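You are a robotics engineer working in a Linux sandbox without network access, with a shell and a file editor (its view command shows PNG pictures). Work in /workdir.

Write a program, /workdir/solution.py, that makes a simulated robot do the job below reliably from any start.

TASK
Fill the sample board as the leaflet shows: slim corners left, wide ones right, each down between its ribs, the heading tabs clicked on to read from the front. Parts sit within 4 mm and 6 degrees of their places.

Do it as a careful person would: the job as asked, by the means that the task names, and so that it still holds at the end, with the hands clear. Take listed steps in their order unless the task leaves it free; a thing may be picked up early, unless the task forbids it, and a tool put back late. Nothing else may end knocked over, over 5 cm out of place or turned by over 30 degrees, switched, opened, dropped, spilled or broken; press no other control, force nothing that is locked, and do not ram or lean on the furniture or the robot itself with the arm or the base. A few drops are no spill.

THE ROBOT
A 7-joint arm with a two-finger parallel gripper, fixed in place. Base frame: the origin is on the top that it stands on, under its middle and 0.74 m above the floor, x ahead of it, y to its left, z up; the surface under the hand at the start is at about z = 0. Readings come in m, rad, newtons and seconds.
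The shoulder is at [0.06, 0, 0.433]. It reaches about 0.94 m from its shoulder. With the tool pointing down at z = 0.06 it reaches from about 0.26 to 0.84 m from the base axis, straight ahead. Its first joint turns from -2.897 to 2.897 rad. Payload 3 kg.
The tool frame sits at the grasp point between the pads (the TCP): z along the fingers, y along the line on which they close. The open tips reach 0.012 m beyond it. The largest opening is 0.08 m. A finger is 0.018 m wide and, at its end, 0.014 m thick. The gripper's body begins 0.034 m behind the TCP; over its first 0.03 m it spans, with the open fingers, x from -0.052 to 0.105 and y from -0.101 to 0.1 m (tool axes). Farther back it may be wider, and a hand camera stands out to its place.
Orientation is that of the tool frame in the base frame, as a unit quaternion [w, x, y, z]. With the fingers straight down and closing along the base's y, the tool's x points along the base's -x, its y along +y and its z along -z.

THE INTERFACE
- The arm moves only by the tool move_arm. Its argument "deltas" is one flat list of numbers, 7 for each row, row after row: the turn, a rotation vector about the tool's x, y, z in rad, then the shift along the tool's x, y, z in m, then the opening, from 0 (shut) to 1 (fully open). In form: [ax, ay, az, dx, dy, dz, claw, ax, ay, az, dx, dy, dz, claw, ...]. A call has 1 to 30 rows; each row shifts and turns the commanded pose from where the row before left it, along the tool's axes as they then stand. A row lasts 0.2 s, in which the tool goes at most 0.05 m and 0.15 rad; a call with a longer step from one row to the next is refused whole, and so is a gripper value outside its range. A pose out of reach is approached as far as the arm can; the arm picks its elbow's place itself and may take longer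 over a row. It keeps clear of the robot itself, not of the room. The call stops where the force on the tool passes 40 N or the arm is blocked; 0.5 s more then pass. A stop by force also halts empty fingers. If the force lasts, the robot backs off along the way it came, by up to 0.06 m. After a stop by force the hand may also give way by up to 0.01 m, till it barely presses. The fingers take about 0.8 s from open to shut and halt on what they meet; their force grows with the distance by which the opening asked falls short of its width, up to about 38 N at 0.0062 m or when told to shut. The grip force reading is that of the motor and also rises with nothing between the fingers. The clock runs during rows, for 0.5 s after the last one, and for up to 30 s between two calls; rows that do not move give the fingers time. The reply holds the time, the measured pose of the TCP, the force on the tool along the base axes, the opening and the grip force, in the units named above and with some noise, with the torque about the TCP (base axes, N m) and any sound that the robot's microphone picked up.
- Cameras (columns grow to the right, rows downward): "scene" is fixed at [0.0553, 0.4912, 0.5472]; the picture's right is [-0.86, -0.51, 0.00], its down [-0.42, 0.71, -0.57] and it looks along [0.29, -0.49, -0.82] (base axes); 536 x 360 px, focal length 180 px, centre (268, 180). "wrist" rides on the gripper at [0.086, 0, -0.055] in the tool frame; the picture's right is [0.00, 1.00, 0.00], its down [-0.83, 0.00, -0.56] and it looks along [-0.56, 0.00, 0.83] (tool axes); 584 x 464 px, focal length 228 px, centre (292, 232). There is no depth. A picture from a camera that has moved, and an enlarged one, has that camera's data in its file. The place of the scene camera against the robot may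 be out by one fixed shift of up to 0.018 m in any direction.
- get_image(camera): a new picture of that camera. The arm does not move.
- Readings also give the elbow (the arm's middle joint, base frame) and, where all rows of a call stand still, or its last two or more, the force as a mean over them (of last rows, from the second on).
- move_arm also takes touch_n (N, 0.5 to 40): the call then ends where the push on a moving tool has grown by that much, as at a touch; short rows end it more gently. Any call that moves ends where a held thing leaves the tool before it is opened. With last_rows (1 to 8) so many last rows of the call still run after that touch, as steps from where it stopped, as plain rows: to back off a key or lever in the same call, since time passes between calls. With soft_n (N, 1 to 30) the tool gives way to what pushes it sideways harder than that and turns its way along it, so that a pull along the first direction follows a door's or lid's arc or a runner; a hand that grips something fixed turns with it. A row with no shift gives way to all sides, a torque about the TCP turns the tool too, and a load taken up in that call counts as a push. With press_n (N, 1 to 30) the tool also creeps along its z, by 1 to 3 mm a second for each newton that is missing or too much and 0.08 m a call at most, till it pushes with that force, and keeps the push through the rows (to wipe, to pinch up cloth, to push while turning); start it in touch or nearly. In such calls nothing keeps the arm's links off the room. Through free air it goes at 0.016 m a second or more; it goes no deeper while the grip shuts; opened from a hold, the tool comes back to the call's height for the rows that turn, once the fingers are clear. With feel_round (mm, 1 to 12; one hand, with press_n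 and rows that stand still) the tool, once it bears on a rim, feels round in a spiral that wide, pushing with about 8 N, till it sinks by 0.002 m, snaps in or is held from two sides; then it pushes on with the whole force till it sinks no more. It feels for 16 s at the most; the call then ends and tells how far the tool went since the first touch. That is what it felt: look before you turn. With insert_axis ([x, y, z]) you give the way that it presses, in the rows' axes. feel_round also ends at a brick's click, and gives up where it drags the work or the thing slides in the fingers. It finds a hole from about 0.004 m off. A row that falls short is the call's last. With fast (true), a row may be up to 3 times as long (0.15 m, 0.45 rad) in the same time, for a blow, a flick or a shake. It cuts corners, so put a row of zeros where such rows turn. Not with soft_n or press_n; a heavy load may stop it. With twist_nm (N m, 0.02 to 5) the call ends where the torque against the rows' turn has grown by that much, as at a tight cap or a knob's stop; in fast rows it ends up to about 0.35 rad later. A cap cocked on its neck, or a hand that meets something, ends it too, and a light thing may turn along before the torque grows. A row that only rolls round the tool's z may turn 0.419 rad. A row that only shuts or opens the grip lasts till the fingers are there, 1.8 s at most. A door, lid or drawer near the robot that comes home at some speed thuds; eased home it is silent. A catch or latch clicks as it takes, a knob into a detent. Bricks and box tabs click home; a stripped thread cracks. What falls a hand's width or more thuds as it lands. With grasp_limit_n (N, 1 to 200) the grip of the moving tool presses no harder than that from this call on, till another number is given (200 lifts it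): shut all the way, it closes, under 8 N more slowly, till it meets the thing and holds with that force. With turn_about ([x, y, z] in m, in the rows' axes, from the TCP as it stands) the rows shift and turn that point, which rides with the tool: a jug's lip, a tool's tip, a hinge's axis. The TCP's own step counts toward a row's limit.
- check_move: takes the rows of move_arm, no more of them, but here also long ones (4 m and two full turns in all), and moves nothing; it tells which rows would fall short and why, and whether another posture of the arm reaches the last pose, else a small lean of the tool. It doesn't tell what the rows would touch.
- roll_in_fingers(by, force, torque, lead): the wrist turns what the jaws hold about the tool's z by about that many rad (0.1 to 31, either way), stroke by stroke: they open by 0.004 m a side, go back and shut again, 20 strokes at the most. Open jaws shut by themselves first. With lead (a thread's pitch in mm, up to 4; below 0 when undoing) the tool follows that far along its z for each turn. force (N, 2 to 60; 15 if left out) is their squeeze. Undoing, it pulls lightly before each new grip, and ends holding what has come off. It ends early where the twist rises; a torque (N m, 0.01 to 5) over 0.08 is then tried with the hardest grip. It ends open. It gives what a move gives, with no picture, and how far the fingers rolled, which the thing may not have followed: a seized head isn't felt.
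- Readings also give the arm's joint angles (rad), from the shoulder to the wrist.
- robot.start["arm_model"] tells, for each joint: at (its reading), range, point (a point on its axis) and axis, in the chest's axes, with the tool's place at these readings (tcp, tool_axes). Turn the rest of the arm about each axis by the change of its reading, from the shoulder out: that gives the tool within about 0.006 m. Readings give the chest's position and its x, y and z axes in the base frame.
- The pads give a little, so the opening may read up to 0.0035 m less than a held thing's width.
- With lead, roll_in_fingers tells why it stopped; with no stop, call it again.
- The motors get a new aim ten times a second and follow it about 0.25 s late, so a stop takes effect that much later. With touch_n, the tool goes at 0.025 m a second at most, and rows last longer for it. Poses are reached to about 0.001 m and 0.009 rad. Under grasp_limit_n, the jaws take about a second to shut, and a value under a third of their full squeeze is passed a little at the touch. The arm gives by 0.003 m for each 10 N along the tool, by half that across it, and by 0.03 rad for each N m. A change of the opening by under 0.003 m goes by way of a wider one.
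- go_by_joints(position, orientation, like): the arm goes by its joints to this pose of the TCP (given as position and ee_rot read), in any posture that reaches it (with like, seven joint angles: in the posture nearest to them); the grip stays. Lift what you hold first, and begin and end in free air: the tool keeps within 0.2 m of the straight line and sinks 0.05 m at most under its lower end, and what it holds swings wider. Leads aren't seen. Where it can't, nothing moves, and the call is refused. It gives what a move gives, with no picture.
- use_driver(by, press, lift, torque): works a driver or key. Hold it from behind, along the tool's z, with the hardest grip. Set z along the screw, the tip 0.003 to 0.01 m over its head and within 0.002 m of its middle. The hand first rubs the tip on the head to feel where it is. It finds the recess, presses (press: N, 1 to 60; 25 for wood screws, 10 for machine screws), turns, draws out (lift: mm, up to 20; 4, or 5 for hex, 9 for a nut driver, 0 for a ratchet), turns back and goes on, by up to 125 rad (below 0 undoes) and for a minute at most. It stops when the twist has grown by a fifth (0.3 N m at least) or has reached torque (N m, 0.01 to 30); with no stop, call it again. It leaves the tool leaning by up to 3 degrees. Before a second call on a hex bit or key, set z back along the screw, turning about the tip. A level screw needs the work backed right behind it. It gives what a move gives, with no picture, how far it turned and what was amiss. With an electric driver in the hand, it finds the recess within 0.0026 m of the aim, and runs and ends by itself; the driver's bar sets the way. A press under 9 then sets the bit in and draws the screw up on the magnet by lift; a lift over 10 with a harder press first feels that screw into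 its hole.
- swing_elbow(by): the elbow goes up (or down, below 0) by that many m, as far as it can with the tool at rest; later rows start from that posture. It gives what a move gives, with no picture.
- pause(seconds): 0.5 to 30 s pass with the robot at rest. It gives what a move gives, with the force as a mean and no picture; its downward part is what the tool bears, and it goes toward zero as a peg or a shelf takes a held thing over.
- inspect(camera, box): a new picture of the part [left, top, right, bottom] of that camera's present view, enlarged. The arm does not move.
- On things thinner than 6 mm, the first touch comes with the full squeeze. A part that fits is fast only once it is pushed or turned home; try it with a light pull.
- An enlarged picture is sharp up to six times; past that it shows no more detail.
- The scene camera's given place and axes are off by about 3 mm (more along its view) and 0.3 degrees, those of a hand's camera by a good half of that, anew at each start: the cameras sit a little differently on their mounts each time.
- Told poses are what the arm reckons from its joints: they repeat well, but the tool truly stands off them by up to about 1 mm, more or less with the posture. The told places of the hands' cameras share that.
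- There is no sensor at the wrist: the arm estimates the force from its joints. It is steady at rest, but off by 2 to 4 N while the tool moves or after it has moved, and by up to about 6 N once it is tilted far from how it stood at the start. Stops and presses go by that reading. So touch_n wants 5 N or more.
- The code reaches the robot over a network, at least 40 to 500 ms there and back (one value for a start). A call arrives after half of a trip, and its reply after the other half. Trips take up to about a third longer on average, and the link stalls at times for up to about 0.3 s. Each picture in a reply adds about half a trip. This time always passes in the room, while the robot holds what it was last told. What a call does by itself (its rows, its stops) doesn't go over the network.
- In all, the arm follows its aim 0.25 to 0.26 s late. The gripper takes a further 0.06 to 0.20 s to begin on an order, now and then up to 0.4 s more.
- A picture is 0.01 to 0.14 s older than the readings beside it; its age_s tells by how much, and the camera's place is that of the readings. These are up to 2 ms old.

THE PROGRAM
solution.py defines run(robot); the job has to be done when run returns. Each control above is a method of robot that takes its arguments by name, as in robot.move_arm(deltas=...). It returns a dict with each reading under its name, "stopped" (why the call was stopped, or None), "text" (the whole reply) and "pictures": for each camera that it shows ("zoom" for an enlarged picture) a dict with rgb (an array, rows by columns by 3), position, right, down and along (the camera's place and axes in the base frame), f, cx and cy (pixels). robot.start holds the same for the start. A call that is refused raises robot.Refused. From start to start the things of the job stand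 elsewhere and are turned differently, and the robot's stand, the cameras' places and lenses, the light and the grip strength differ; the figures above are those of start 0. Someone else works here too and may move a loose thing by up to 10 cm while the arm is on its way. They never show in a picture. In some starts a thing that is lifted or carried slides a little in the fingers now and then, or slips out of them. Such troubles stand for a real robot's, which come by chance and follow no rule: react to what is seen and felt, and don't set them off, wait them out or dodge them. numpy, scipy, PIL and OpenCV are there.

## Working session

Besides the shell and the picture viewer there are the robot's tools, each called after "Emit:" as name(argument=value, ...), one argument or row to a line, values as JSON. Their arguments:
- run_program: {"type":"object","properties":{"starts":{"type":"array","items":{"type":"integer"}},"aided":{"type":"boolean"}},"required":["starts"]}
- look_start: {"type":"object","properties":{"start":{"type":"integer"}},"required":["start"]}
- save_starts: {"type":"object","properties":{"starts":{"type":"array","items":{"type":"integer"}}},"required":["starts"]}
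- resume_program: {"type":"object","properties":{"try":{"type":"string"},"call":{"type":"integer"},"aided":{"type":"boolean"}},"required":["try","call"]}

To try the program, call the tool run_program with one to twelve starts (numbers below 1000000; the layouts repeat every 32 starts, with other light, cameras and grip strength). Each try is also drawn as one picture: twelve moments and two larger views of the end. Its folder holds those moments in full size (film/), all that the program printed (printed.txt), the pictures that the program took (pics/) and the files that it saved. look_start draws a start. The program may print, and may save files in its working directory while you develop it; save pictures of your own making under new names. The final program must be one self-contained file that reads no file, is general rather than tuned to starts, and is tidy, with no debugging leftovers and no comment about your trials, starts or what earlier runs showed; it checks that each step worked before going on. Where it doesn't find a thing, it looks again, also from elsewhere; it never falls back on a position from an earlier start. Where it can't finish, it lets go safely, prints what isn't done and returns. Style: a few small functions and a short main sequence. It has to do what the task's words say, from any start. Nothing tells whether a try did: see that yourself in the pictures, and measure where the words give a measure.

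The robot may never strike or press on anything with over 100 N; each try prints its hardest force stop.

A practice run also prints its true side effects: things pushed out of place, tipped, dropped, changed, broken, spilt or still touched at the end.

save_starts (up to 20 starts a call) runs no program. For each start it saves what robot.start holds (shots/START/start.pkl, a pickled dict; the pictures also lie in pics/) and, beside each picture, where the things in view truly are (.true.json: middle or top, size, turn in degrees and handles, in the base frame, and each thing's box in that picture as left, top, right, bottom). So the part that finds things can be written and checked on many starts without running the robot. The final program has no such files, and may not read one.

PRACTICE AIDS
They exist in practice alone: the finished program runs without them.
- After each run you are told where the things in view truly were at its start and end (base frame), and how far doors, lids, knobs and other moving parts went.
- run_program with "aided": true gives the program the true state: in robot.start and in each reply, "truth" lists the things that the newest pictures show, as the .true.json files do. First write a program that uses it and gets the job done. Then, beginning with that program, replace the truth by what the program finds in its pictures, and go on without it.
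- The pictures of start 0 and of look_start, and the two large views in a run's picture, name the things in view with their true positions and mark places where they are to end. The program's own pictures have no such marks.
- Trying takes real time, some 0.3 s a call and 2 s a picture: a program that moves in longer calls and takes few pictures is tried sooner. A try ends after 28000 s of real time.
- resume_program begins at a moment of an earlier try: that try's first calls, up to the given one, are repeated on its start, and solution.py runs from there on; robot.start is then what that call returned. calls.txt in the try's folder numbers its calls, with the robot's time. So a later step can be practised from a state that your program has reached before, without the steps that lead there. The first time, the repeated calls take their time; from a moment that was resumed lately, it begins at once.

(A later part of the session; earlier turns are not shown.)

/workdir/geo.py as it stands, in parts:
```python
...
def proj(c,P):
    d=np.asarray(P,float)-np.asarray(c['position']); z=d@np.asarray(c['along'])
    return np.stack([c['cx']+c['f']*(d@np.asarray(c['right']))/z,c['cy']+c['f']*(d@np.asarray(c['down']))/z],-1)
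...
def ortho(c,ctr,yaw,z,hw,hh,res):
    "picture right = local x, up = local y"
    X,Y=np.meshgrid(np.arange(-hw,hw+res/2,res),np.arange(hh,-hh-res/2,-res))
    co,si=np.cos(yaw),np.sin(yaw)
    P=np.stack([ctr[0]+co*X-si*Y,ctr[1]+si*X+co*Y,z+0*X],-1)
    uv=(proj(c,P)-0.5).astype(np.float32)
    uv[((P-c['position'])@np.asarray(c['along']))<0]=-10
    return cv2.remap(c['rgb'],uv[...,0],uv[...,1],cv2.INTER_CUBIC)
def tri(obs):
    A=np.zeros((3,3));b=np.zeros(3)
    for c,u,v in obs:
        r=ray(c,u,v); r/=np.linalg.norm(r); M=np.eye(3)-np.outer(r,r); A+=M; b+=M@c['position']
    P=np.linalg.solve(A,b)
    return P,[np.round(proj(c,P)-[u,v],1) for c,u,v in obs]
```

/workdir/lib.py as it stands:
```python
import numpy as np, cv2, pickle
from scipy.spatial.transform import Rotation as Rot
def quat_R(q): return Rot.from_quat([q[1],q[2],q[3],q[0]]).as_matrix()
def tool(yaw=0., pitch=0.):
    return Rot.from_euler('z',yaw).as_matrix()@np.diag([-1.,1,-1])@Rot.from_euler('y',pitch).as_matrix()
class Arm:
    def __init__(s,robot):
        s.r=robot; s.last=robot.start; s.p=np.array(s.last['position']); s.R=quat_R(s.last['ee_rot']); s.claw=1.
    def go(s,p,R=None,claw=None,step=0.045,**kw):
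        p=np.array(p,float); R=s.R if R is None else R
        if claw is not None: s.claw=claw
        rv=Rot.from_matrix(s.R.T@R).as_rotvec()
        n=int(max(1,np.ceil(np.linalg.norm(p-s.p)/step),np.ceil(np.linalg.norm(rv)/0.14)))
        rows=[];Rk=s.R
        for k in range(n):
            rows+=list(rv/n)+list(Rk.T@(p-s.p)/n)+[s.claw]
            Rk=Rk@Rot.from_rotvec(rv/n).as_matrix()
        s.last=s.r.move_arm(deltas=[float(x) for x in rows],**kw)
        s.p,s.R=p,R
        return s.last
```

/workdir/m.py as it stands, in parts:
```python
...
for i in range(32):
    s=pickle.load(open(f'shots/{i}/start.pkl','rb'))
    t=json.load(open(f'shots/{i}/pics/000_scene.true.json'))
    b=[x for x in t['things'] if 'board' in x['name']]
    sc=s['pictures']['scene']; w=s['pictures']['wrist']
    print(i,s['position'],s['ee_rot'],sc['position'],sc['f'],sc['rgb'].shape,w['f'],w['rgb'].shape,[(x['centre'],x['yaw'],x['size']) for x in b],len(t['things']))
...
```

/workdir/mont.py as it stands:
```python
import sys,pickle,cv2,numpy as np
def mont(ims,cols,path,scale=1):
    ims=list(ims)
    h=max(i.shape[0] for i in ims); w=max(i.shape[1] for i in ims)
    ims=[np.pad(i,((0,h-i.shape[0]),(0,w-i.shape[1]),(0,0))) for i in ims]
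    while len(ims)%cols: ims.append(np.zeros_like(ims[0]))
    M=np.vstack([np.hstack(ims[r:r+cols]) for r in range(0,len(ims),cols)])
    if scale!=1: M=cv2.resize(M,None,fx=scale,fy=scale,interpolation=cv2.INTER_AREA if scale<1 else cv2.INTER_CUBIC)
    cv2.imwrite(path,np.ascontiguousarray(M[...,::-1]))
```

View /workdir/v/a.png

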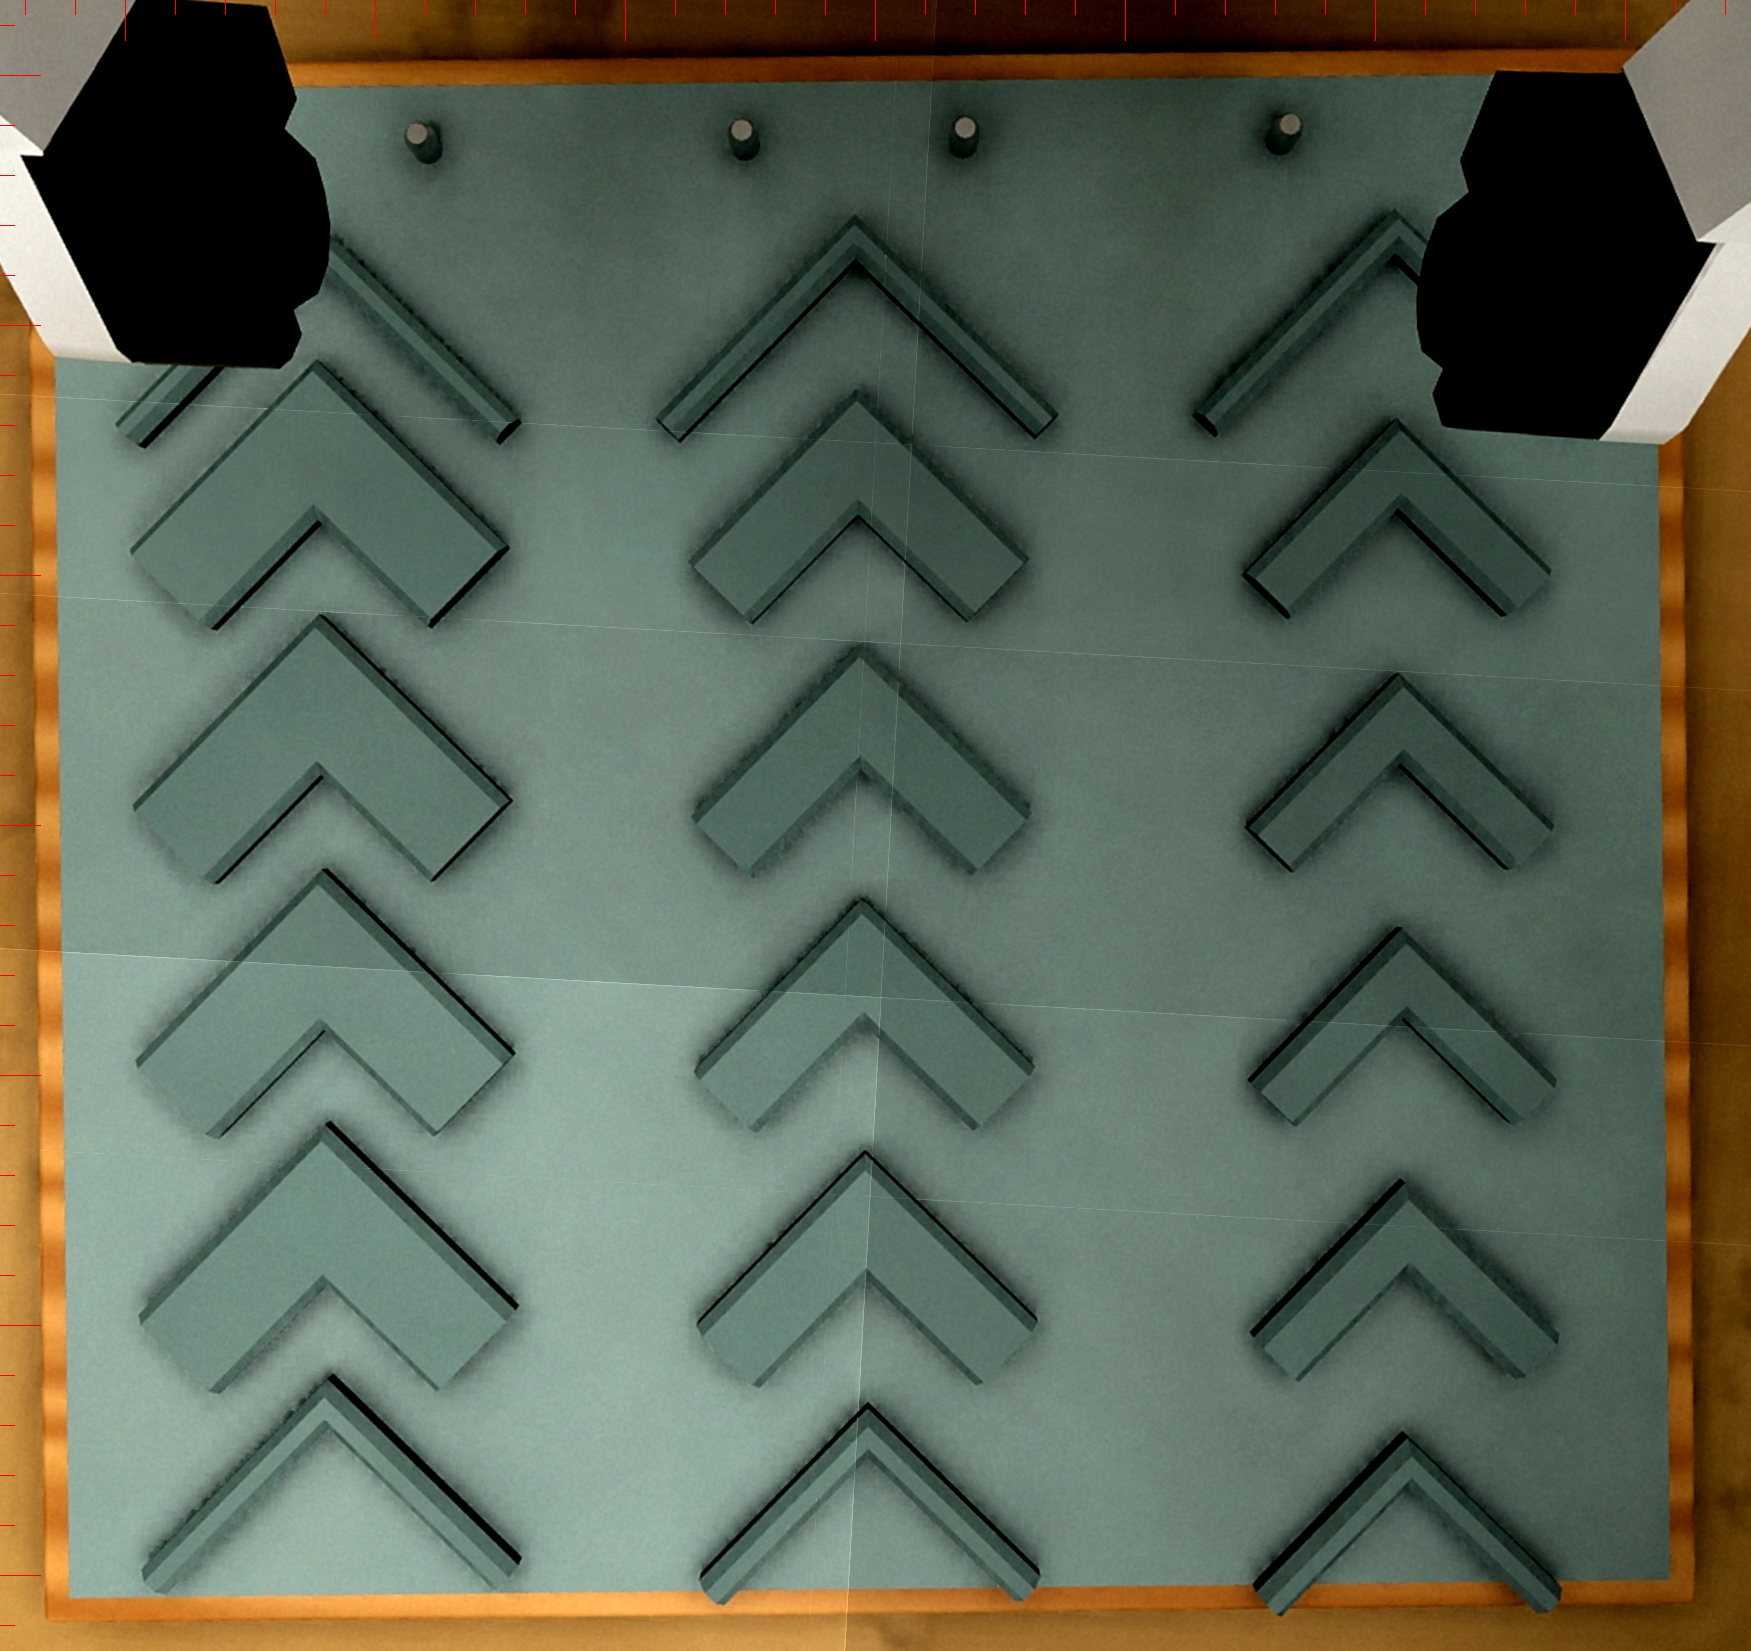

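```bash
cd /workdir; cat > t.py <<'E'
from geo import *
import json
V=pickle.load(open('runs/006_start0/views.pkl','rb'))
c=json.load(open('runs/004_start0/pics/011_wrist.json'))
s0=pickle.load(open('shots/0/start.pkl','rb'))['pictures']['scene']
print(tri([(c,276,52),(V['plinth'],317,285)]))
print(tri([(c,276,68),(V['plinth'],318,296)]))
print(tri([(c,7,50),(V['plinth'],520,125)]))
print(tri([(c,26,68),(V['plinth'],500,122)]))
ims=[]
for i in range(32):
    s=pickle.load(open(f'shots/{i}/start.pkl','rb'))['pictures']['scene']
    im=ortho(s,[.3,.1],-np.pi/2,0.0,.8,.6,.003)
    for k in np.arange(-.7,.91,.1):
        u=int((.8-(k-.1))/.003); cv2.line(im,(u,0),(u,400),(255,0,0) if abs(k)<.01 else (0,0,255),1) if abs(k*10%5)<.01 or abs(k*10%5-5)<.01 else cv2.line(im,(u,0),(u,8),(0,0,255),1)
    for k in np.arange(-.3,.91,.1):
        v=int((.6-(k-.3))/.003); cv2.line(im,(0,v),(540,v),(255,0,0) if abs(k)<.01 else (0,0,255),1) if abs(k*10%5)<.01 or abs(k*10%5-5)<.01 else cv2.line(im,(0,v),(8,v),(0,0,255),1)
    cv2.putText(im,str(i),(10,30),0,1,(255,255,0),2)
    ims.append(im)
mont([ims[i] for i in (0,2,3,4,5,7,10,12,16,18,22,27)],4,'v/a.png',0.9)
E
python3 t.py
```

```text
(array([0.13279254, 0.21783735, 0.06967811]), [array([0.2, 5. ]), array([1.9, 2.4])])
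(array([0.14903449, 0.21717494, 0.08925355]), [array([ -1.4, -10. ]), array([-4.5, -4.3])])
(array([ 0.14304748, -0.13221896,  0.09424142]), [array([0.8, 1.2]), array([1.1, 0.7])])
(array([ 0.15451302, -0.12552774,  0.07962114]), [array([-0., -0.]), array([ 0., -0.])])
```

View /workdir/v/a.png

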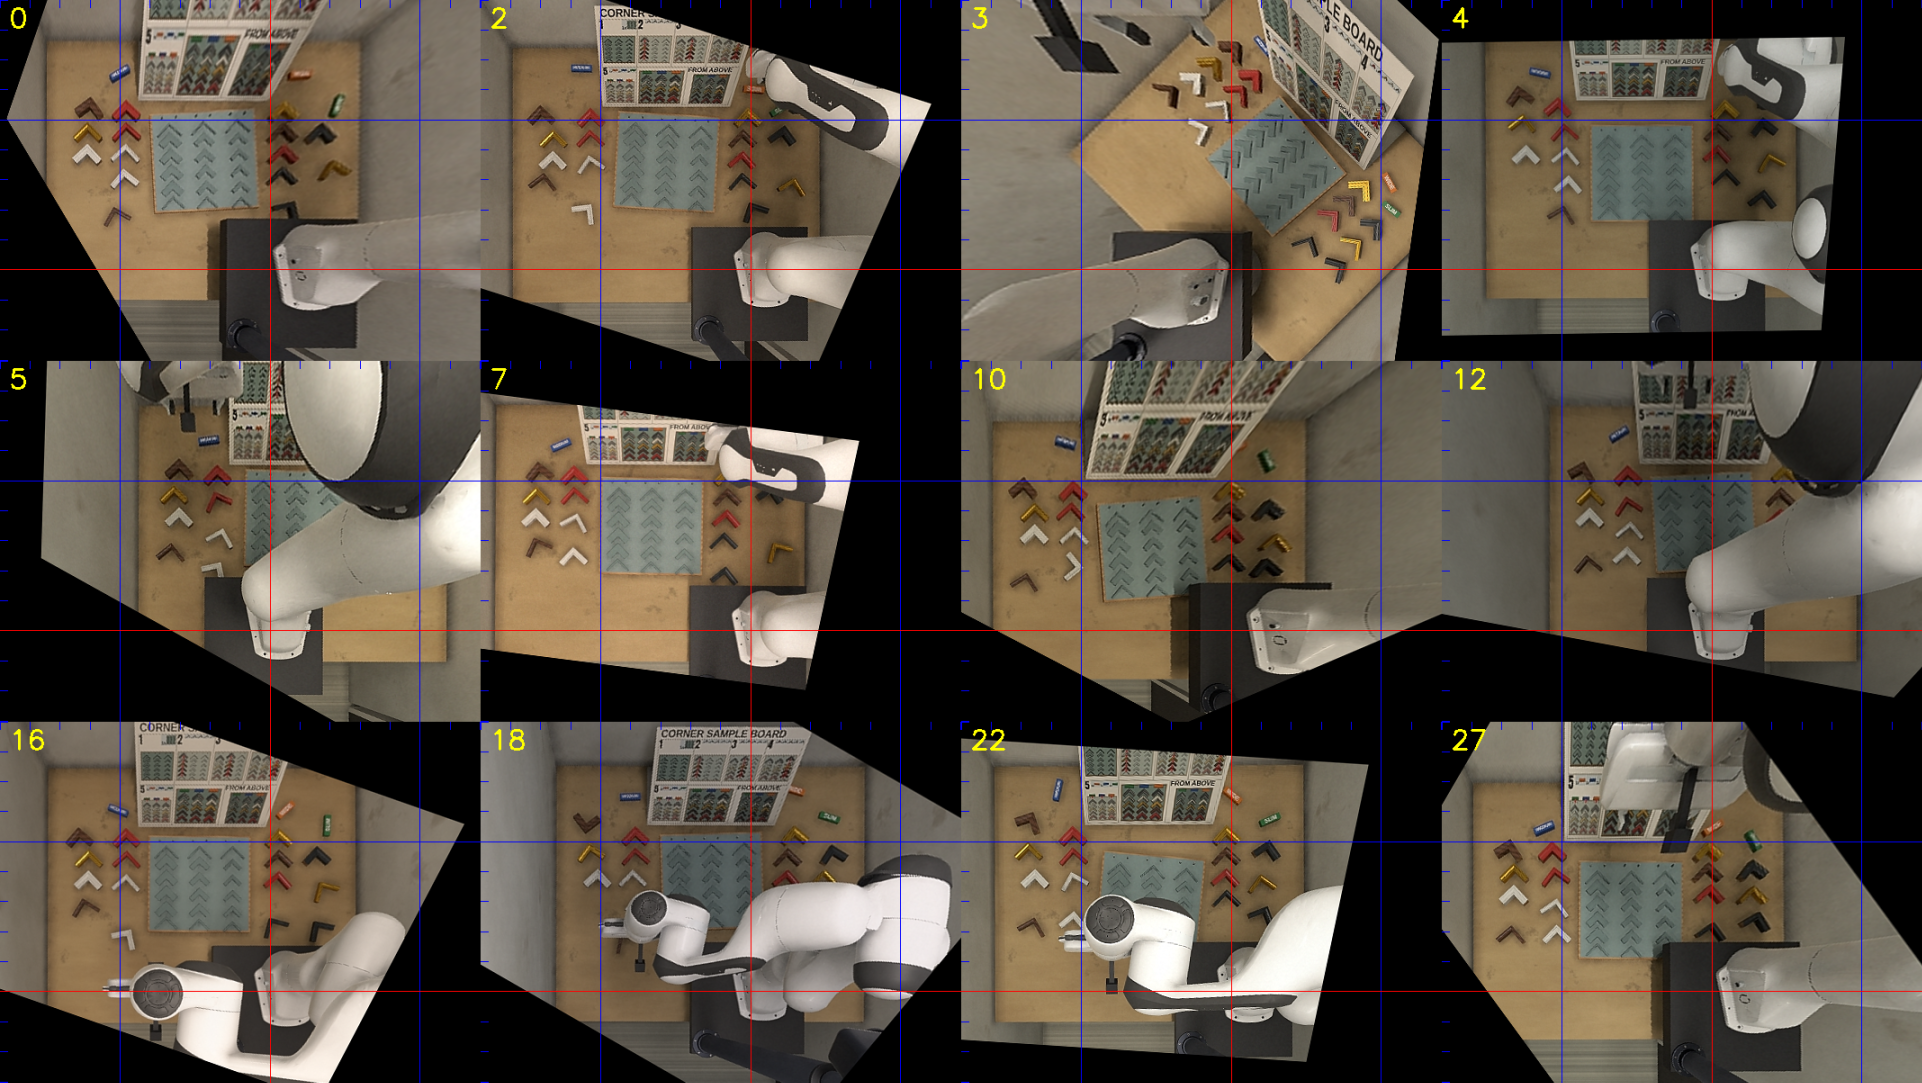

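```bash
cd /workdir; cat lib.py > solution.py; cat >> solution.py <<'E'
def run(robot):
    a=Arm(robot); out={}
    sc=robot.start['pictures']['scene']; C=np.array(sc['position'])
    def shot(name,p,R,claw):
        a.go(p,R,claw); s=robot.pause(seconds=1.0)
        d=np.array(s['position'])-quat_R(s['ee_rot'])[:,2]*0.10-C
        u=sc['cx']+sc['f']*(d@sc['right'])/(d@sc['along']); v=sc['cy']+sc['f']*(d@sc['down'])/(d@sc['along'])
        r=robot.inspect(camera='scene',box=[int(max(u-110,0)),int(max(v-74,0)),int(u+110),int(max(v-74,0)+148)])
        out[name]=dict(r['pictures']['zoom'],p=s['position'],q=s['ee_rot'],j=s['joint angles'])
        d=np.array(s['position'])-quat_R(s['ee_rot'])[:,2]*0.015-C
        u=sc['cx']+sc['f']*(d@sc['right'])/(d@sc['along']); v=sc['cy']+sc['f']*(d@sc['down'])/(d@sc['along'])
        r=robot.inspect(camera='scene',box=[int(u-45),int(v-30),int(u+45),int(v+30)])
        out[name+'z']=dict(r['pictures']['zoom'],p=s['position'],q=s['ee_rot'],j=s['joint angles'])
    p=np.array([0.33,0.20,0.22]); d=p+[0,0,0.04]-C; d/=np.linalg.norm(d)
    z=np.array([0,0,-1.]); z-=d*(d@z); z/=np.linalg.norm(z)
    x=-d; R0=np.stack([x,np.cross(z,x),z],1)
    shot('front',p,R0,1)
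    shot('front_shut',p,R0,0)
    r=robot.inspect(camera='wrist',box=[230,280,354,380]); out['wshut']=r['pictures']['zoom']
    shot('side',p,R0@Rot.from_euler('z',-np.pi/2).as_matrix(),1)
    shot('back',p,R0@Rot.from_euler('z',-np.pi).as_matrix(),0.4)
    a.go([0.40,0.10,0.25],tool(0,0),1)
    def chk(p,R):
        rv=Rot.from_matrix(a.R.T@R).as_rotvec(); up=np.array([p[0]+0.1,p[1],0.15])
        rows=list(rv)+list(a.R.T@(up-a.p))+[0.5]+[0,0,0]+list(R.T@(np.array(p)-up))+[0.5]
        r=robot.check_move(deltas=[float(x) for x in rows]); print(p,{k:v for k,v in r.items() if k!='pictures'})
    chk([0.2,-0.037,0.02],tool(0,0))
    chk([0.25,-0.037,0.02],tool(0,0))
    chk([0.2,-0.037,0.02],tool(0.785,0.5))
    chk([0.2,-0.037,0.02],tool(0.785+1.57,0.5))
    chk([0.2,-0.037,0.02],tool(np.pi,-0.6))
    chk([0.19,0.17,0.025],tool(0.785,0))
    for i,(p,yaw) in enumerate((([0.45,0.45,0.25],0.8),([0.3,0.55,0.25],0.9),([0.45,0.0,0.25],-0.8),([0.32,-0.08,0.25],-0.9))):
        a.go(p,tool(yaw,0)); s=robot.pause(seconds=0.5)
        out[f'w{i}']=robot.get_image(camera='wrist')['pictures']['wrist']
    pickle.dump(out,open('views.pkl','wb'))
E
```

```text
(no output)
```

Emit:
run_program(
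  starts=[0],
)

```text
start 0: the program ran to its end; ended at 45 s after 36 calls; force stops 0; side effects: none; picture: runs/007_start0/film.png
truly, at the start (base frame, m): sample board middle [0.349, 0.233, 0.011], turned -87.0 degrees; slim black corner sample middle [0.302, -0.016, 0.009], turned -89.0 degrees; slim white corner sample middle [0.373, 0.486, 0.009], turned -92.0 degrees; slim gold corner sample middle [0.325, -0.181, 0.009], turned -77.0 degrees; slim brown corner sample middle [0.175, 0.515, 0.009], turned -74.0 degrees; slim red corner sample middle [0.443, 0.483, 0.009], turned -87.0 degrees; medium black corner sample middle [0.197, -0.037, 0.009], turned -122.0 degrees; medium white corner sample middle [0.292, 0.489, 0.009], turned -84.0 degrees; medium gold corner sample middle [0.441, 0.607, 0.009], turned -90.0 degrees; medium brown corner sample middle [0.441, -0.016, 0.009], turned -89.0 degrees; medium red corner sample middle [0.372, -0.018, 0.009], turned -90.0 degrees; wide black corner sample middle [0.439, -0.137, 0.009], turned -90.0 degrees; wide white corner sample middle [0.369, 0.608, 0.009], turned -92.0 degrees; wide gold corner sample middle [0.509, -0.017, 0.009], turned -87.0 degrees; wide brown corner sample middle [0.519, 0.601, 0.009], turned -98.0 degrees; wide red corner sample middle [0.509, 0.484, 0.009], turned -89.0 degrees
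truly, at the end (base frame, m): sample board middle [0.349, 0.233, 0.011], turned -87.0 degrees; slim black corner sample middle [0.302, -0.016, 0.009], turned -89.0 degrees; slim white corner sample middle [0.373, 0.486, 0.009], turned -92.0 degrees; slim gold corner sample middle [0.325, -0.181, 0.009], turned -77.0 degrees; slim brown corner sample middle [0.175, 0.515, 0.009], turned -74.0 degrees; slim red corner sample middle [0.443, 0.483, 0.009], turned -87.0 degrees; medium black corner sample middle [0.197, -0.037, 0.009], turned -122.0 degrees; medium white corner sample middle [0.292, 0.489, 0.009], turned -84.0 degrees; medium gold corner sample middle [0.441, 0.607, 0.009], turned -90.0 degrees; medium brown corner sample middle [0.441, -0.016, 0.009], turned -89.0 degrees; medium red corner sample middle [0.372, -0.018, 0.009], turned -90.0 degrees; wide black corner sample middle [0.439, -0.137, 0.009], turned -90.0 degrees; wide white corner sample middle [0.369, 0.608, 0.009], turned -92.0 degrees; wide gold corner sample middle [0.509, -0.017, 0.009], turned -87.0 degrees; wide brown corner sample middle [0.519, 0.601, 0.009], turned -98.0 degrees; wide red corner sample middle [0.509, 0.484, 0.009], turned -89.0 degrees
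[0.2, -0.037, 0.02] {'stopped': None, 'text': "would fall short: row 2 (row 2: the arm would meet the robot's body; short by 0.108 m and 0.0 rad; no clear posture reaches the last pose from here)", 'would fall short': "row 2 (row 2: the arm would meet the robot's body; short by 0.108 m and 0.0 rad; no clear posture reaches the last pose from here)"}
[0.25, -0.037, 0.02] {'stopped': None, 'text': "would fall short: row 2 (row 2: the arm would meet the robot's body; short by 0.013 m and 0.0 rad; no clear posture reaches the last pose from here; it does with the tool turned by [-0.192, 0.192, 0.0] rad about the base axes)", 'would fall short': "row 2 (row 2: the arm would meet the robot's body; short by 0.013 m and 0.0 rad; no clear posture reaches the last pose from here; it does with the tool turned by [-0.192, 0.192, 0.0] rad about the base axes)"}
[0.2, -0.037, 0.02] {'stopped': None, 'text': "would fall short: row 2 (row 2: the arm would meet the robot's body; short by 0.022 m and 0.0 rad; no clear posture reaches the last pose from here; it does with the tool turned by [-0.017, 0.244, -0.087] rad about the base axes)", 'would fall short': "row 2 (row 2: the arm would meet the robot's body; short by 0.022 m and 0.0 rad; no clear posture reaches the last pose from here; it does with the tool turned by [-0.017, 0.244, -0.087] rad about the base axes)"}
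[0.2, -0.037, 0.02] {'stopped': None, 'text': "would fall short: row 2 (row 2: the arm would meet the robot's body; short by 0.081 m and 0.0 rad; no clear posture reaches the last pose from here)", 'would fall short': "row 2 (row 2: the arm would meet the robot's body; short by 0.081 m and 0.0 rad; no clear posture reaches the last pose from here)"}
[0.2, -0.037, 0.02] {'stopped': None, 'text': 'every row is in reach', 'every row is in reach': ''}
[0.19, 0.17, 0.025] {'stopped': None, 'text': "would fall short: row 2 (row 2: the arm would meet the robot's body; short by 0.045 m and 0.0 rad; no clear posture reaches the last pose from here; it does with the tool turned by [-0.367, 0.367, 0.0] rad about the base axes)", 'would fall short': "row 2 (row 2: the arm would meet the robot's body; short by 0.045 m and 0.0 rad; no clear posture reaches the last pose from here; it does with the tool turned by [-0.367, 0.367, 0.0] rad about the base axes)"}
```

```bash
cd /workdir; cat > t.py <<'E'
from geo import *
from lib import *
V=pickle.load(open('runs/007_start0/views.pkl','rb'))
ims=[]
def flat(c,ax,hw,z0,z1,res,off=0):
    R=quat_R(c['q']); p=np.array(c['p'])
    A,Z=np.meshgrid(np.arange(-hw,hw,res),np.arange(z0,z1,res))
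    P=p+A[...,None]*R[:,ax]+Z[...,None]*R[:,2]+off*R[:,1-ax]
    uv=(proj(c,P)-.5).astype(np.float32)
    im=cv2.remap(c['rgb'],uv[...,0],uv[...,1],cv2.INTER_CUBIC)
    g=.05 if hw>.1 else .01
    for k in np.arange(-20,20)*g:
        cv2.line(im,(int((k+hw)/res),0),(int((k+hw)/res),999),(255,0,0) if k==0 else (0,160,255),1)
        cv2.line(im,(0,int((k-z0)/res)),(999,int((k-z0)/res)),(255,0,0) if k==0 else (0,160,255),1)
    return im
for n,ax in (('front',1),('side',0),('back',1)):
    ims.append(flat(V[n],ax,.15,-.27,.03,.0005))
for n,ax in (('front_shutz',1),('sidez',0),('backz',1)):
    ims.append(flat(V[n],ax,.06,-.09,.03,.0002))
mont(ims,3,'v/a.png')
mont([V[k]['rgb'] for k in ('w0','w1','w2','w3','wshut','side')],3,'v/b.png')
E
python3 t.py
```

```text
(no output)
```

View /workdir/v/a.png

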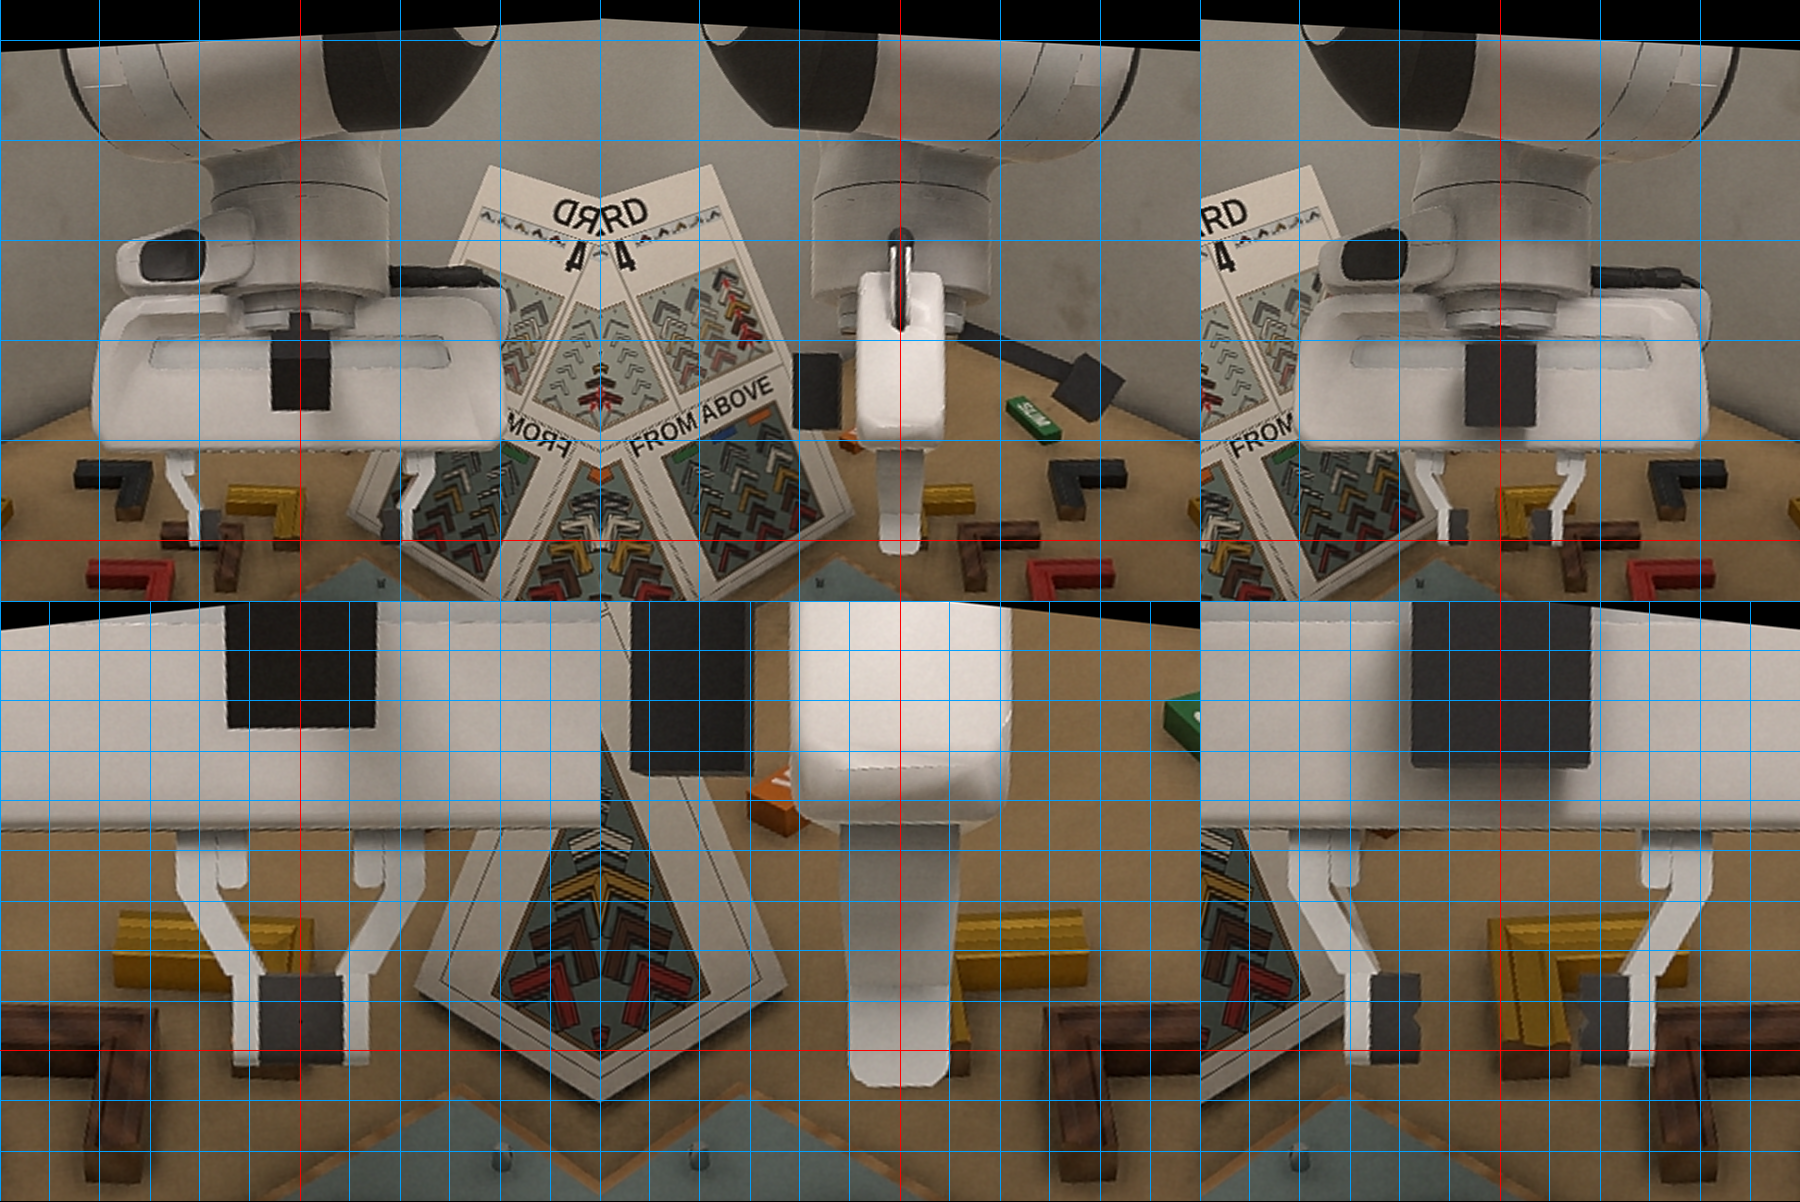

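View /workdir/v/b.png

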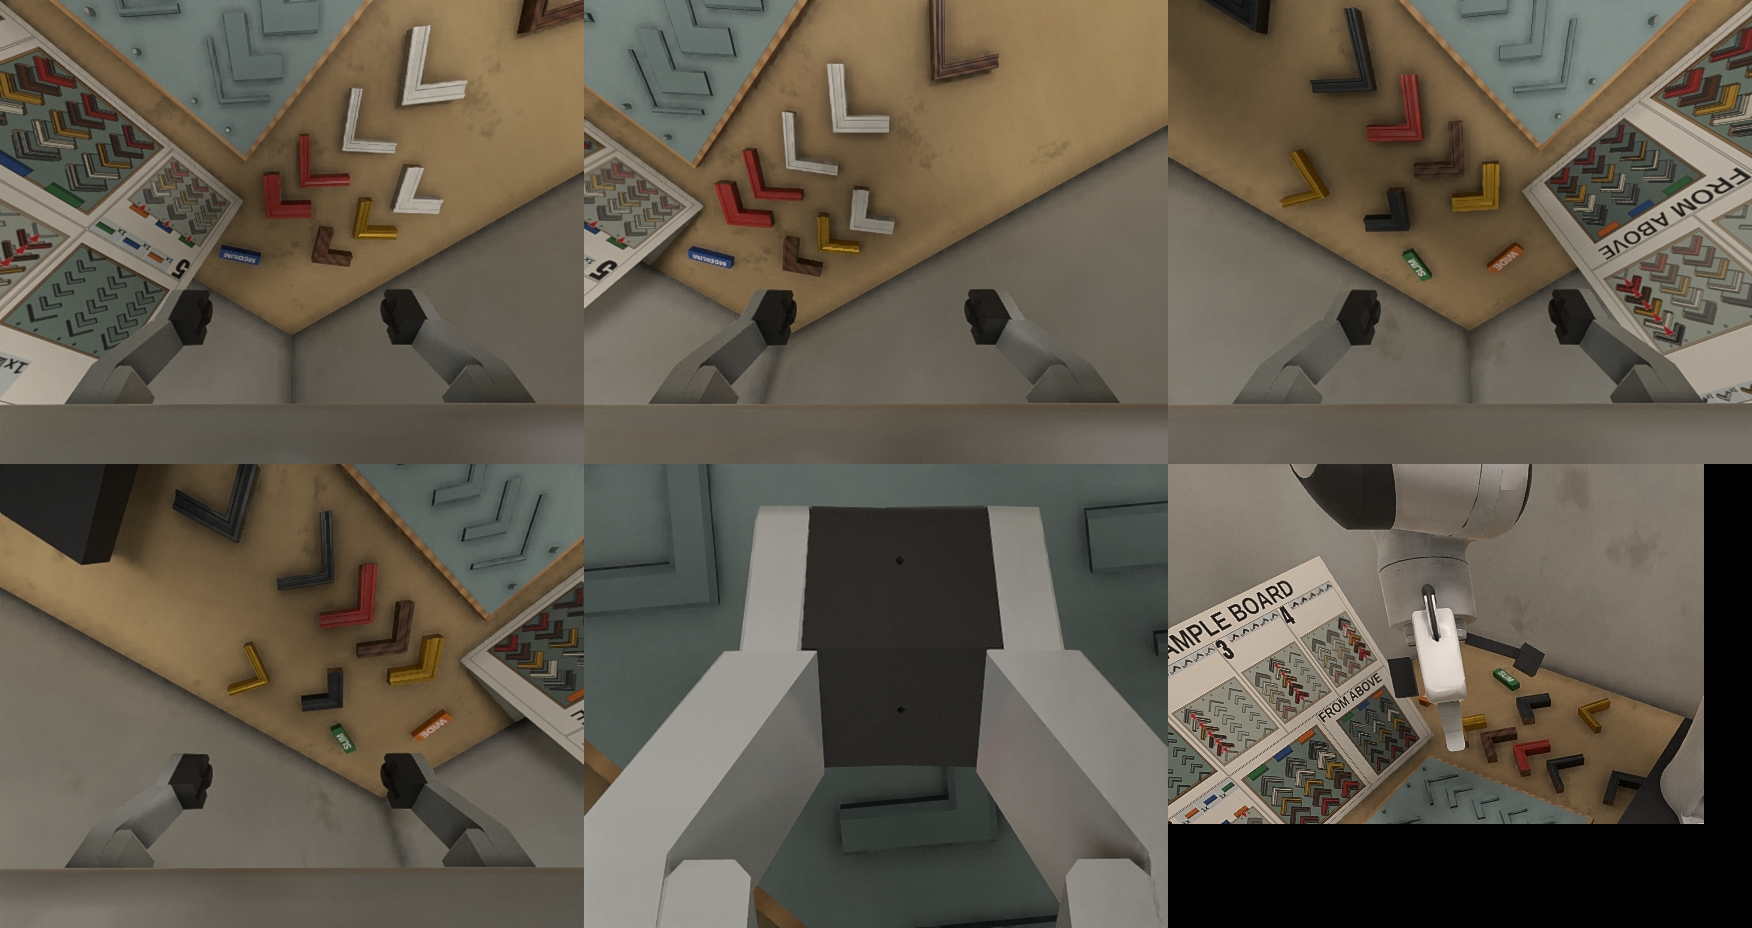

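```bash
cd /workdir; cat lib.py > solution.py; cat >> solution.py <<'E'
import re
def run(robot):
    a=Arm(robot); out=[]
    a.go([0.42,0.10,0.25],tool(0,0),0.4)
    def chk(y,z,yaw,pitch):
        R=tool(np.radians(yaw),pitch); Rm=tool(np.radians(yaw/2),0); up=np.array([0.42,y,z])
        rows=list(Rot.from_matrix(a.R.T@Rm).as_rotvec())+[0,0,0,0.4]+list(Rot.from_matrix(Rm.T@R).as_rotvec())+list(Rm.T@(up-a.p))+[0.4]+[0,0,0]+list(R.T@(np.array([0.05,y,z])-up))+[0.4]
        t=robot.check_move(deltas=[float(x) for x in rows])['text']
        out.append((y,z,yaw,pitch,t))
        m=re.search(r'row 3: ([^;]*); short by ([\d.]+)',t)
        return (f"{0.05+float(m[2]):.3f}"+('b' if 'body' in m[1] else '?')) if m and 'row 2' not in t else ('ok    ' if 'every' in t else 'row2  ')
    for y in (-0.16,-0.08,0.0,0.12,0.18,0.24):
        print('y',y)
        for yaw in (0,20,45,-20,-45,135,180):
            print('  yaw',yaw,[chk(y,0.025,yaw,p) for p in ((0,0.3,0.55,0.8) if abs(yaw)<90 else (0,-0.3))])
    pickle.dump(out,open('probe.pkl','wb'))
    print(set(re.sub(r'[-\d.]+','N',o[4]) for o in out))
    a.go([0.40,0.42,0.10],tool(0,0),0); a.go([0.33,0.42,0.10])
    r=a.go([0.36,0.288,0.05]);
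    r=a.go([0.36,0.288,0.012],touch_n=6); print(r['text'])
    r=robot.move_arm(deltas=[0,0,0,0,0,0,0]*5,press_n=12); print(r['text'])
    r=robot.move_arm(deltas=[0,0,0,-0.003,0,0,0]*8,press_n=12); print(r['text'])
    r=robot.move_arm(deltas=[0,0,0,0,0,-0.03,0]*3); print(r['text'])
E
```

```text
(no output)
```

Emit:
run_program(
  starts=[0],
)

```text
start 0: the program ran to its end; ended at 58 s after 152 calls; force stops 1, the hardest at 40 N; side effects: none; picture: runs/008_start0/film.png
truly, at the start (base frame, m): sample board middle [0.349, 0.233, 0.011], turned -87.0 degrees; slim black corner sample middle [0.302, -0.016, 0.009], turned -89.0 degrees; slim white corner sample middle [0.373, 0.486, 0.009], turned -92.0 degrees; slim gold corner sample middle [0.325, -0.181, 0.009], turned -77.0 degrees; slim brown corner sample middle [0.175, 0.515, 0.009], turned -74.0 degrees; slim red corner sample middle [0.443, 0.483, 0.009], turned -87.0 degrees; medium black corner sample middle [0.197, -0.037, 0.009], turned -122.0 degrees; medium white corner sample middle [0.292, 0.489, 0.009], turned -84.0 degrees; medium gold corner sample middle [0.441, 0.607, 0.009], turned -90.0 degrees; medium brown corner sample middle [0.441, -0.016, 0.009], turned -89.0 degrees; medium red corner sample middle [0.372, -0.018, 0.009], turned -90.0 degrees; wide black corner sample middle [0.439, -0.137, 0.009], turned -90.0 degrees; wide white corner sample middle [0.369, 0.608, 0.009], turned -92.0 degrees; wide gold corner sample middle [0.509, -0.017, 0.009], turned -87.0 degrees; wide brown corner sample middle [0.519, 0.601, 0.009], turned -98.0 degrees; wide red corner sample middle [0.509, 0.484, 0.009], turned -89.0 degrees
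truly, at the end (base frame, m): sample board middle [0.349, 0.233, 0.011], turned -87.0 degrees; slim black corner sample middle [0.302, -0.016, 0.009], turned -89.0 degrees; slim white corner sample middle [0.373, 0.486, 0.009], turned -92.0 degrees; slim gold corner sample middle [0.325, -0.181, 0.009], turned -77.0 degrees; slim brown corner sample middle [0.175, 0.515, 0.009], turned -74.0 degrees; slim red corner sample middle [0.443, 0.483, 0.009], turned -87.0 degrees; medium black corner sample middle [0.197, -0.037, 0.009], turned -122.0 degrees; medium white corner sample middle [0.292, 0.489, 0.009], turned -84.0 degrees; medium gold corner sample middle [0.441, 0.607, 0.009], turned -90.0 degrees; medium brown corner sample middle [0.441, -0.016, 0.009], turned -89.0 degrees; medium red corner sample middle [0.372, -0.018, 0.009], turned -90.0 degrees; wide white corner sample middle [0.369, 0.608, 0.009], turned -92.0 degrees; wide gold corner sample middle [0.509, -0.017, 0.009], turned -87.0 degrees; wide brown corner sample middle [0.519, 0.601, 0.009], turned -98.0 degrees; wide red corner sample middle [0.509, 0.484, 0.009], turned -89.0 degrees; blue heading tab middle [0.631, 0.505, 0.007], turned -60.0 degrees
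l short: row N (row N: the arm would meet the robot's body; short by N m and N rad; no clear posture reaches the last pose from here)", "would fall short: row N (row N: the arm would meet the robot's body; short by N m and N rad; no clear posture reaches the last pose from here; it does with the tool turned by [N, N, N] rad about the base axes)"}
clock: 52.9
position: [0.3609, 0.288, 0.0263]
ee_rot: [-0.001, 0.0, 1.0, 0.0]
wrist_force: [0.3, -1.3, -0.3]
ft_torque: [0.15, -0.01, -0.06]
gripper_width: 0.0
grip_force: 29.2
joint angles: [0.712, 0.703, -0.023, 2.48, -0.368, -0.044, 1.063]
elbow: [0.264, 0.173, 0.621]
joints allow a turn about the tool's z of: [2.269, -5.411]
chest position: [0.0, 0.0001, 0.433]
chest axes: [[1.0, 0.0, 0.0], [0.0, 1.0, 0.0], [0.0, 0.0, 1.0]]
stopped in row 1: the force on the tool changed by as much as was asked; the commanded pose now lies on the row's line, as far along as the tool got
clock: 54.6
position: [0.3608, 0.2881, 0.0262]
ee_rot: [0.0, 0.0, 1.0, 0.0]
wrist_force: [-1.9, -4.0, 11.2]
mean force: [-2.1, -4.01, 11.43]
ft_torque: [0.13, 0.03, -0.02]
gripper_width: 0.0
grip_force: 29.6
joint angles: [0.716, 0.705, -0.024, 2.48, -0.367, -0.045, 1.063]
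elbow: [0.2628, 0.174, 0.62]
joints allow a turn about the tool's z of: [2.269, -5.411]
chest position: [-0.0001, 0.0001, 0.433]
chest axes: [[1.0, 0.0, 0.0001], [0.0, 1.0, 0.0001], [-0.0001, -0.0001, 1.0]]
clock: 56.2
position: [0.365, 0.2885, 0.0263]
ee_rot: [-0.001, -0.002, 1.0, 0.0]
wrist_force: [0.3, -1.6, 1.0]
ft_torque: [0.18, 0.02, 0.01]
gripper_width: 0.0
grip_force: 0.0
joint angles: [0.702, 0.705, -0.019, 2.471, -0.368, -0.037, 1.052]
elbow: [0.2649, 0.1719, 0.6201]
joints allow a turn about the tool's z of: [2.269, -5.411]
chest position: [0.0, 0.0001, 0.433]
chest axes: [[1.0, 0.0, 0.0], [0.0, 1.0, 0.0], [0.0, 0.0, 1.0]]
stops so far: 1, the hardest at 40 N
stopped in row 4: the force on the tool passed its limit at 40 N (the readings are from after the stop); the commanded pose is now the measured one
clock: 57.6
position: [0.3652, 0.288, 0.1163]
ee_rot: [0.0, -0.002, 1.0, 0.001]
wrist_force: [0.7, -1.1, -1.2]
ft_torque: [0.14, 0.07, -0.08]
gripper_width: 0.0
grip_force: 0.1
joint angles: [0.565, 0.403, 0.122, 2.601, -0.325, 0.147, 0.995]
elbow: [0.223, 0.1149, 0.692]
joints allow a turn about the tool's z of: [2.094, -5.236]
chest position: [0.0, 0.0001, 0.433]
chest axes: [[1.0, 0.0, 0.0], [0.0, 1.0, 0.0], [0.0, 0.0, 1.0]]
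stops so far: 1, the hardest at 40 N
```

```bash
cd /workdir; head -50 runs/008_start0/printed.txt | cut -c1-600
```

```text
y -0.16
  yaw 0 ['0.167b', '0.163b', '0.143b', '0.129b']
  yaw 20 ['0.197b', '0.184b', '0.174b', '0.161b']
  yaw 45 ['0.231b', '0.221b', '0.212b', '0.203b']
  yaw -20 ['0.254b', '0.219b', '0.131b', '0.116b']
  yaw -45 ['0.235b', '0.212b', '0.109b', '0.090b']
  yaw 135 ['0.192b', '0.169b']
  yaw 180 ['0.171b', '0.164b']
y -0.08
  yaw 0 ['0.258b', '0.226b', '0.179b', '0.151b']
  yaw 20 ['0.255b', '0.228b', '0.189b', '0.161b']
  yaw 45 ['0.231b', '0.221b', '0.219b', '0.203b']
  yaw -20 ['0.255b', '0.225b', '0.189b', '0.156b']
  yaw -45 ['0.235b', '0.212b', '0.190b', '0.171b']
  yaw 135 ['0.222b', '0.205b']
  yaw 180 ['0.201b', '0.200b']
y 0.0
  yaw 0 ['0.258b', '0.235b', '0.215b', '0.187b']
  yaw 20 ['0.255b', '0.231b', '0.215b', '0.190b']
  yaw 45 ['0.235b', '0.221b', '0.212b', '0.203b']
  yaw -20 ['0.255b', '0.234b', '0.216b', '0.190b']
  yaw -45 ['0.235b', '0.221b', '0.212b', '0.203b']
  yaw 135 ['0.231b', '0.219b']
  yaw 180 ['0.206b', '0.186b']
y 0.12
  yaw 0 ['0.258?', '0.226b', '0.143b', '0.131b']
  yaw 20 ['0.256?', '0.225b', '0.174b', '0.161b']
  yaw 45 ['0.235b', '0.221b', '0.212b', '0.203b']
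  yaw -20 ['0.256?', '0.225b', '0.174b', '0.163b']
  yaw -45 ['0.235b', '0.221b', '0.212b', '0.203b']
  yaw 135 ['0.231b', '0.219b']
  yaw 180 ['0.200b', '0.186b']
y 0.18
  yaw 0 ['0.258b', '0.226b', '0.143b', '0.131b']
  yaw 20 ['0.255b', '0.225b', '0.156b', '0.141b']
  yaw 45 ['0.235b', '0.212b', '0.174b', '0.157b']
  yaw -20 ['0.255b', '0.225b', '0.174b', '0.163b']
  yaw -45 ['0.232b', '0.221b', '0.212b', '0.203b']
  yaw 135 ['0.231b', '0.219b']
  yaw 180 ['0.201?', '0.186b']
y 0.24
  yaw 0 ['0.171b', '0.154b', '0.143b', '0.131b']
  yaw 20 ['0.255b', '0.222b', '0.134b', '0.119b']
  yaw 45 ['0.235b', '0.212b', '0.115b', '0.098b']
  yaw -20 ['0.202b', '0.186b', '0.174b', '0.163b']
  yaw -45 ['0.232b', '0.221b', '0.212b', '0.205b']
  yaw 135 ['0.231b', '0.219b']
  yaw 180 ['0.167b', '0.154b']
{'would fall short: row N (row N: joint N at its end (N is at the shoulder); short by N m and N rad; no clear posture reaches the last pose from here)', "would fall short: row N (row N: the arm would meet the robot's body; short by N m and N rad; no clear posture reaches the last pose from here)", "would fall short: row N (row N: the arm would meet the robot's body; short by N m and N rad; no clear posture reaches the last pose from here; it does with the tool turned by [N, N, N] rad about the base axes)"}
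clock: 52.9
```

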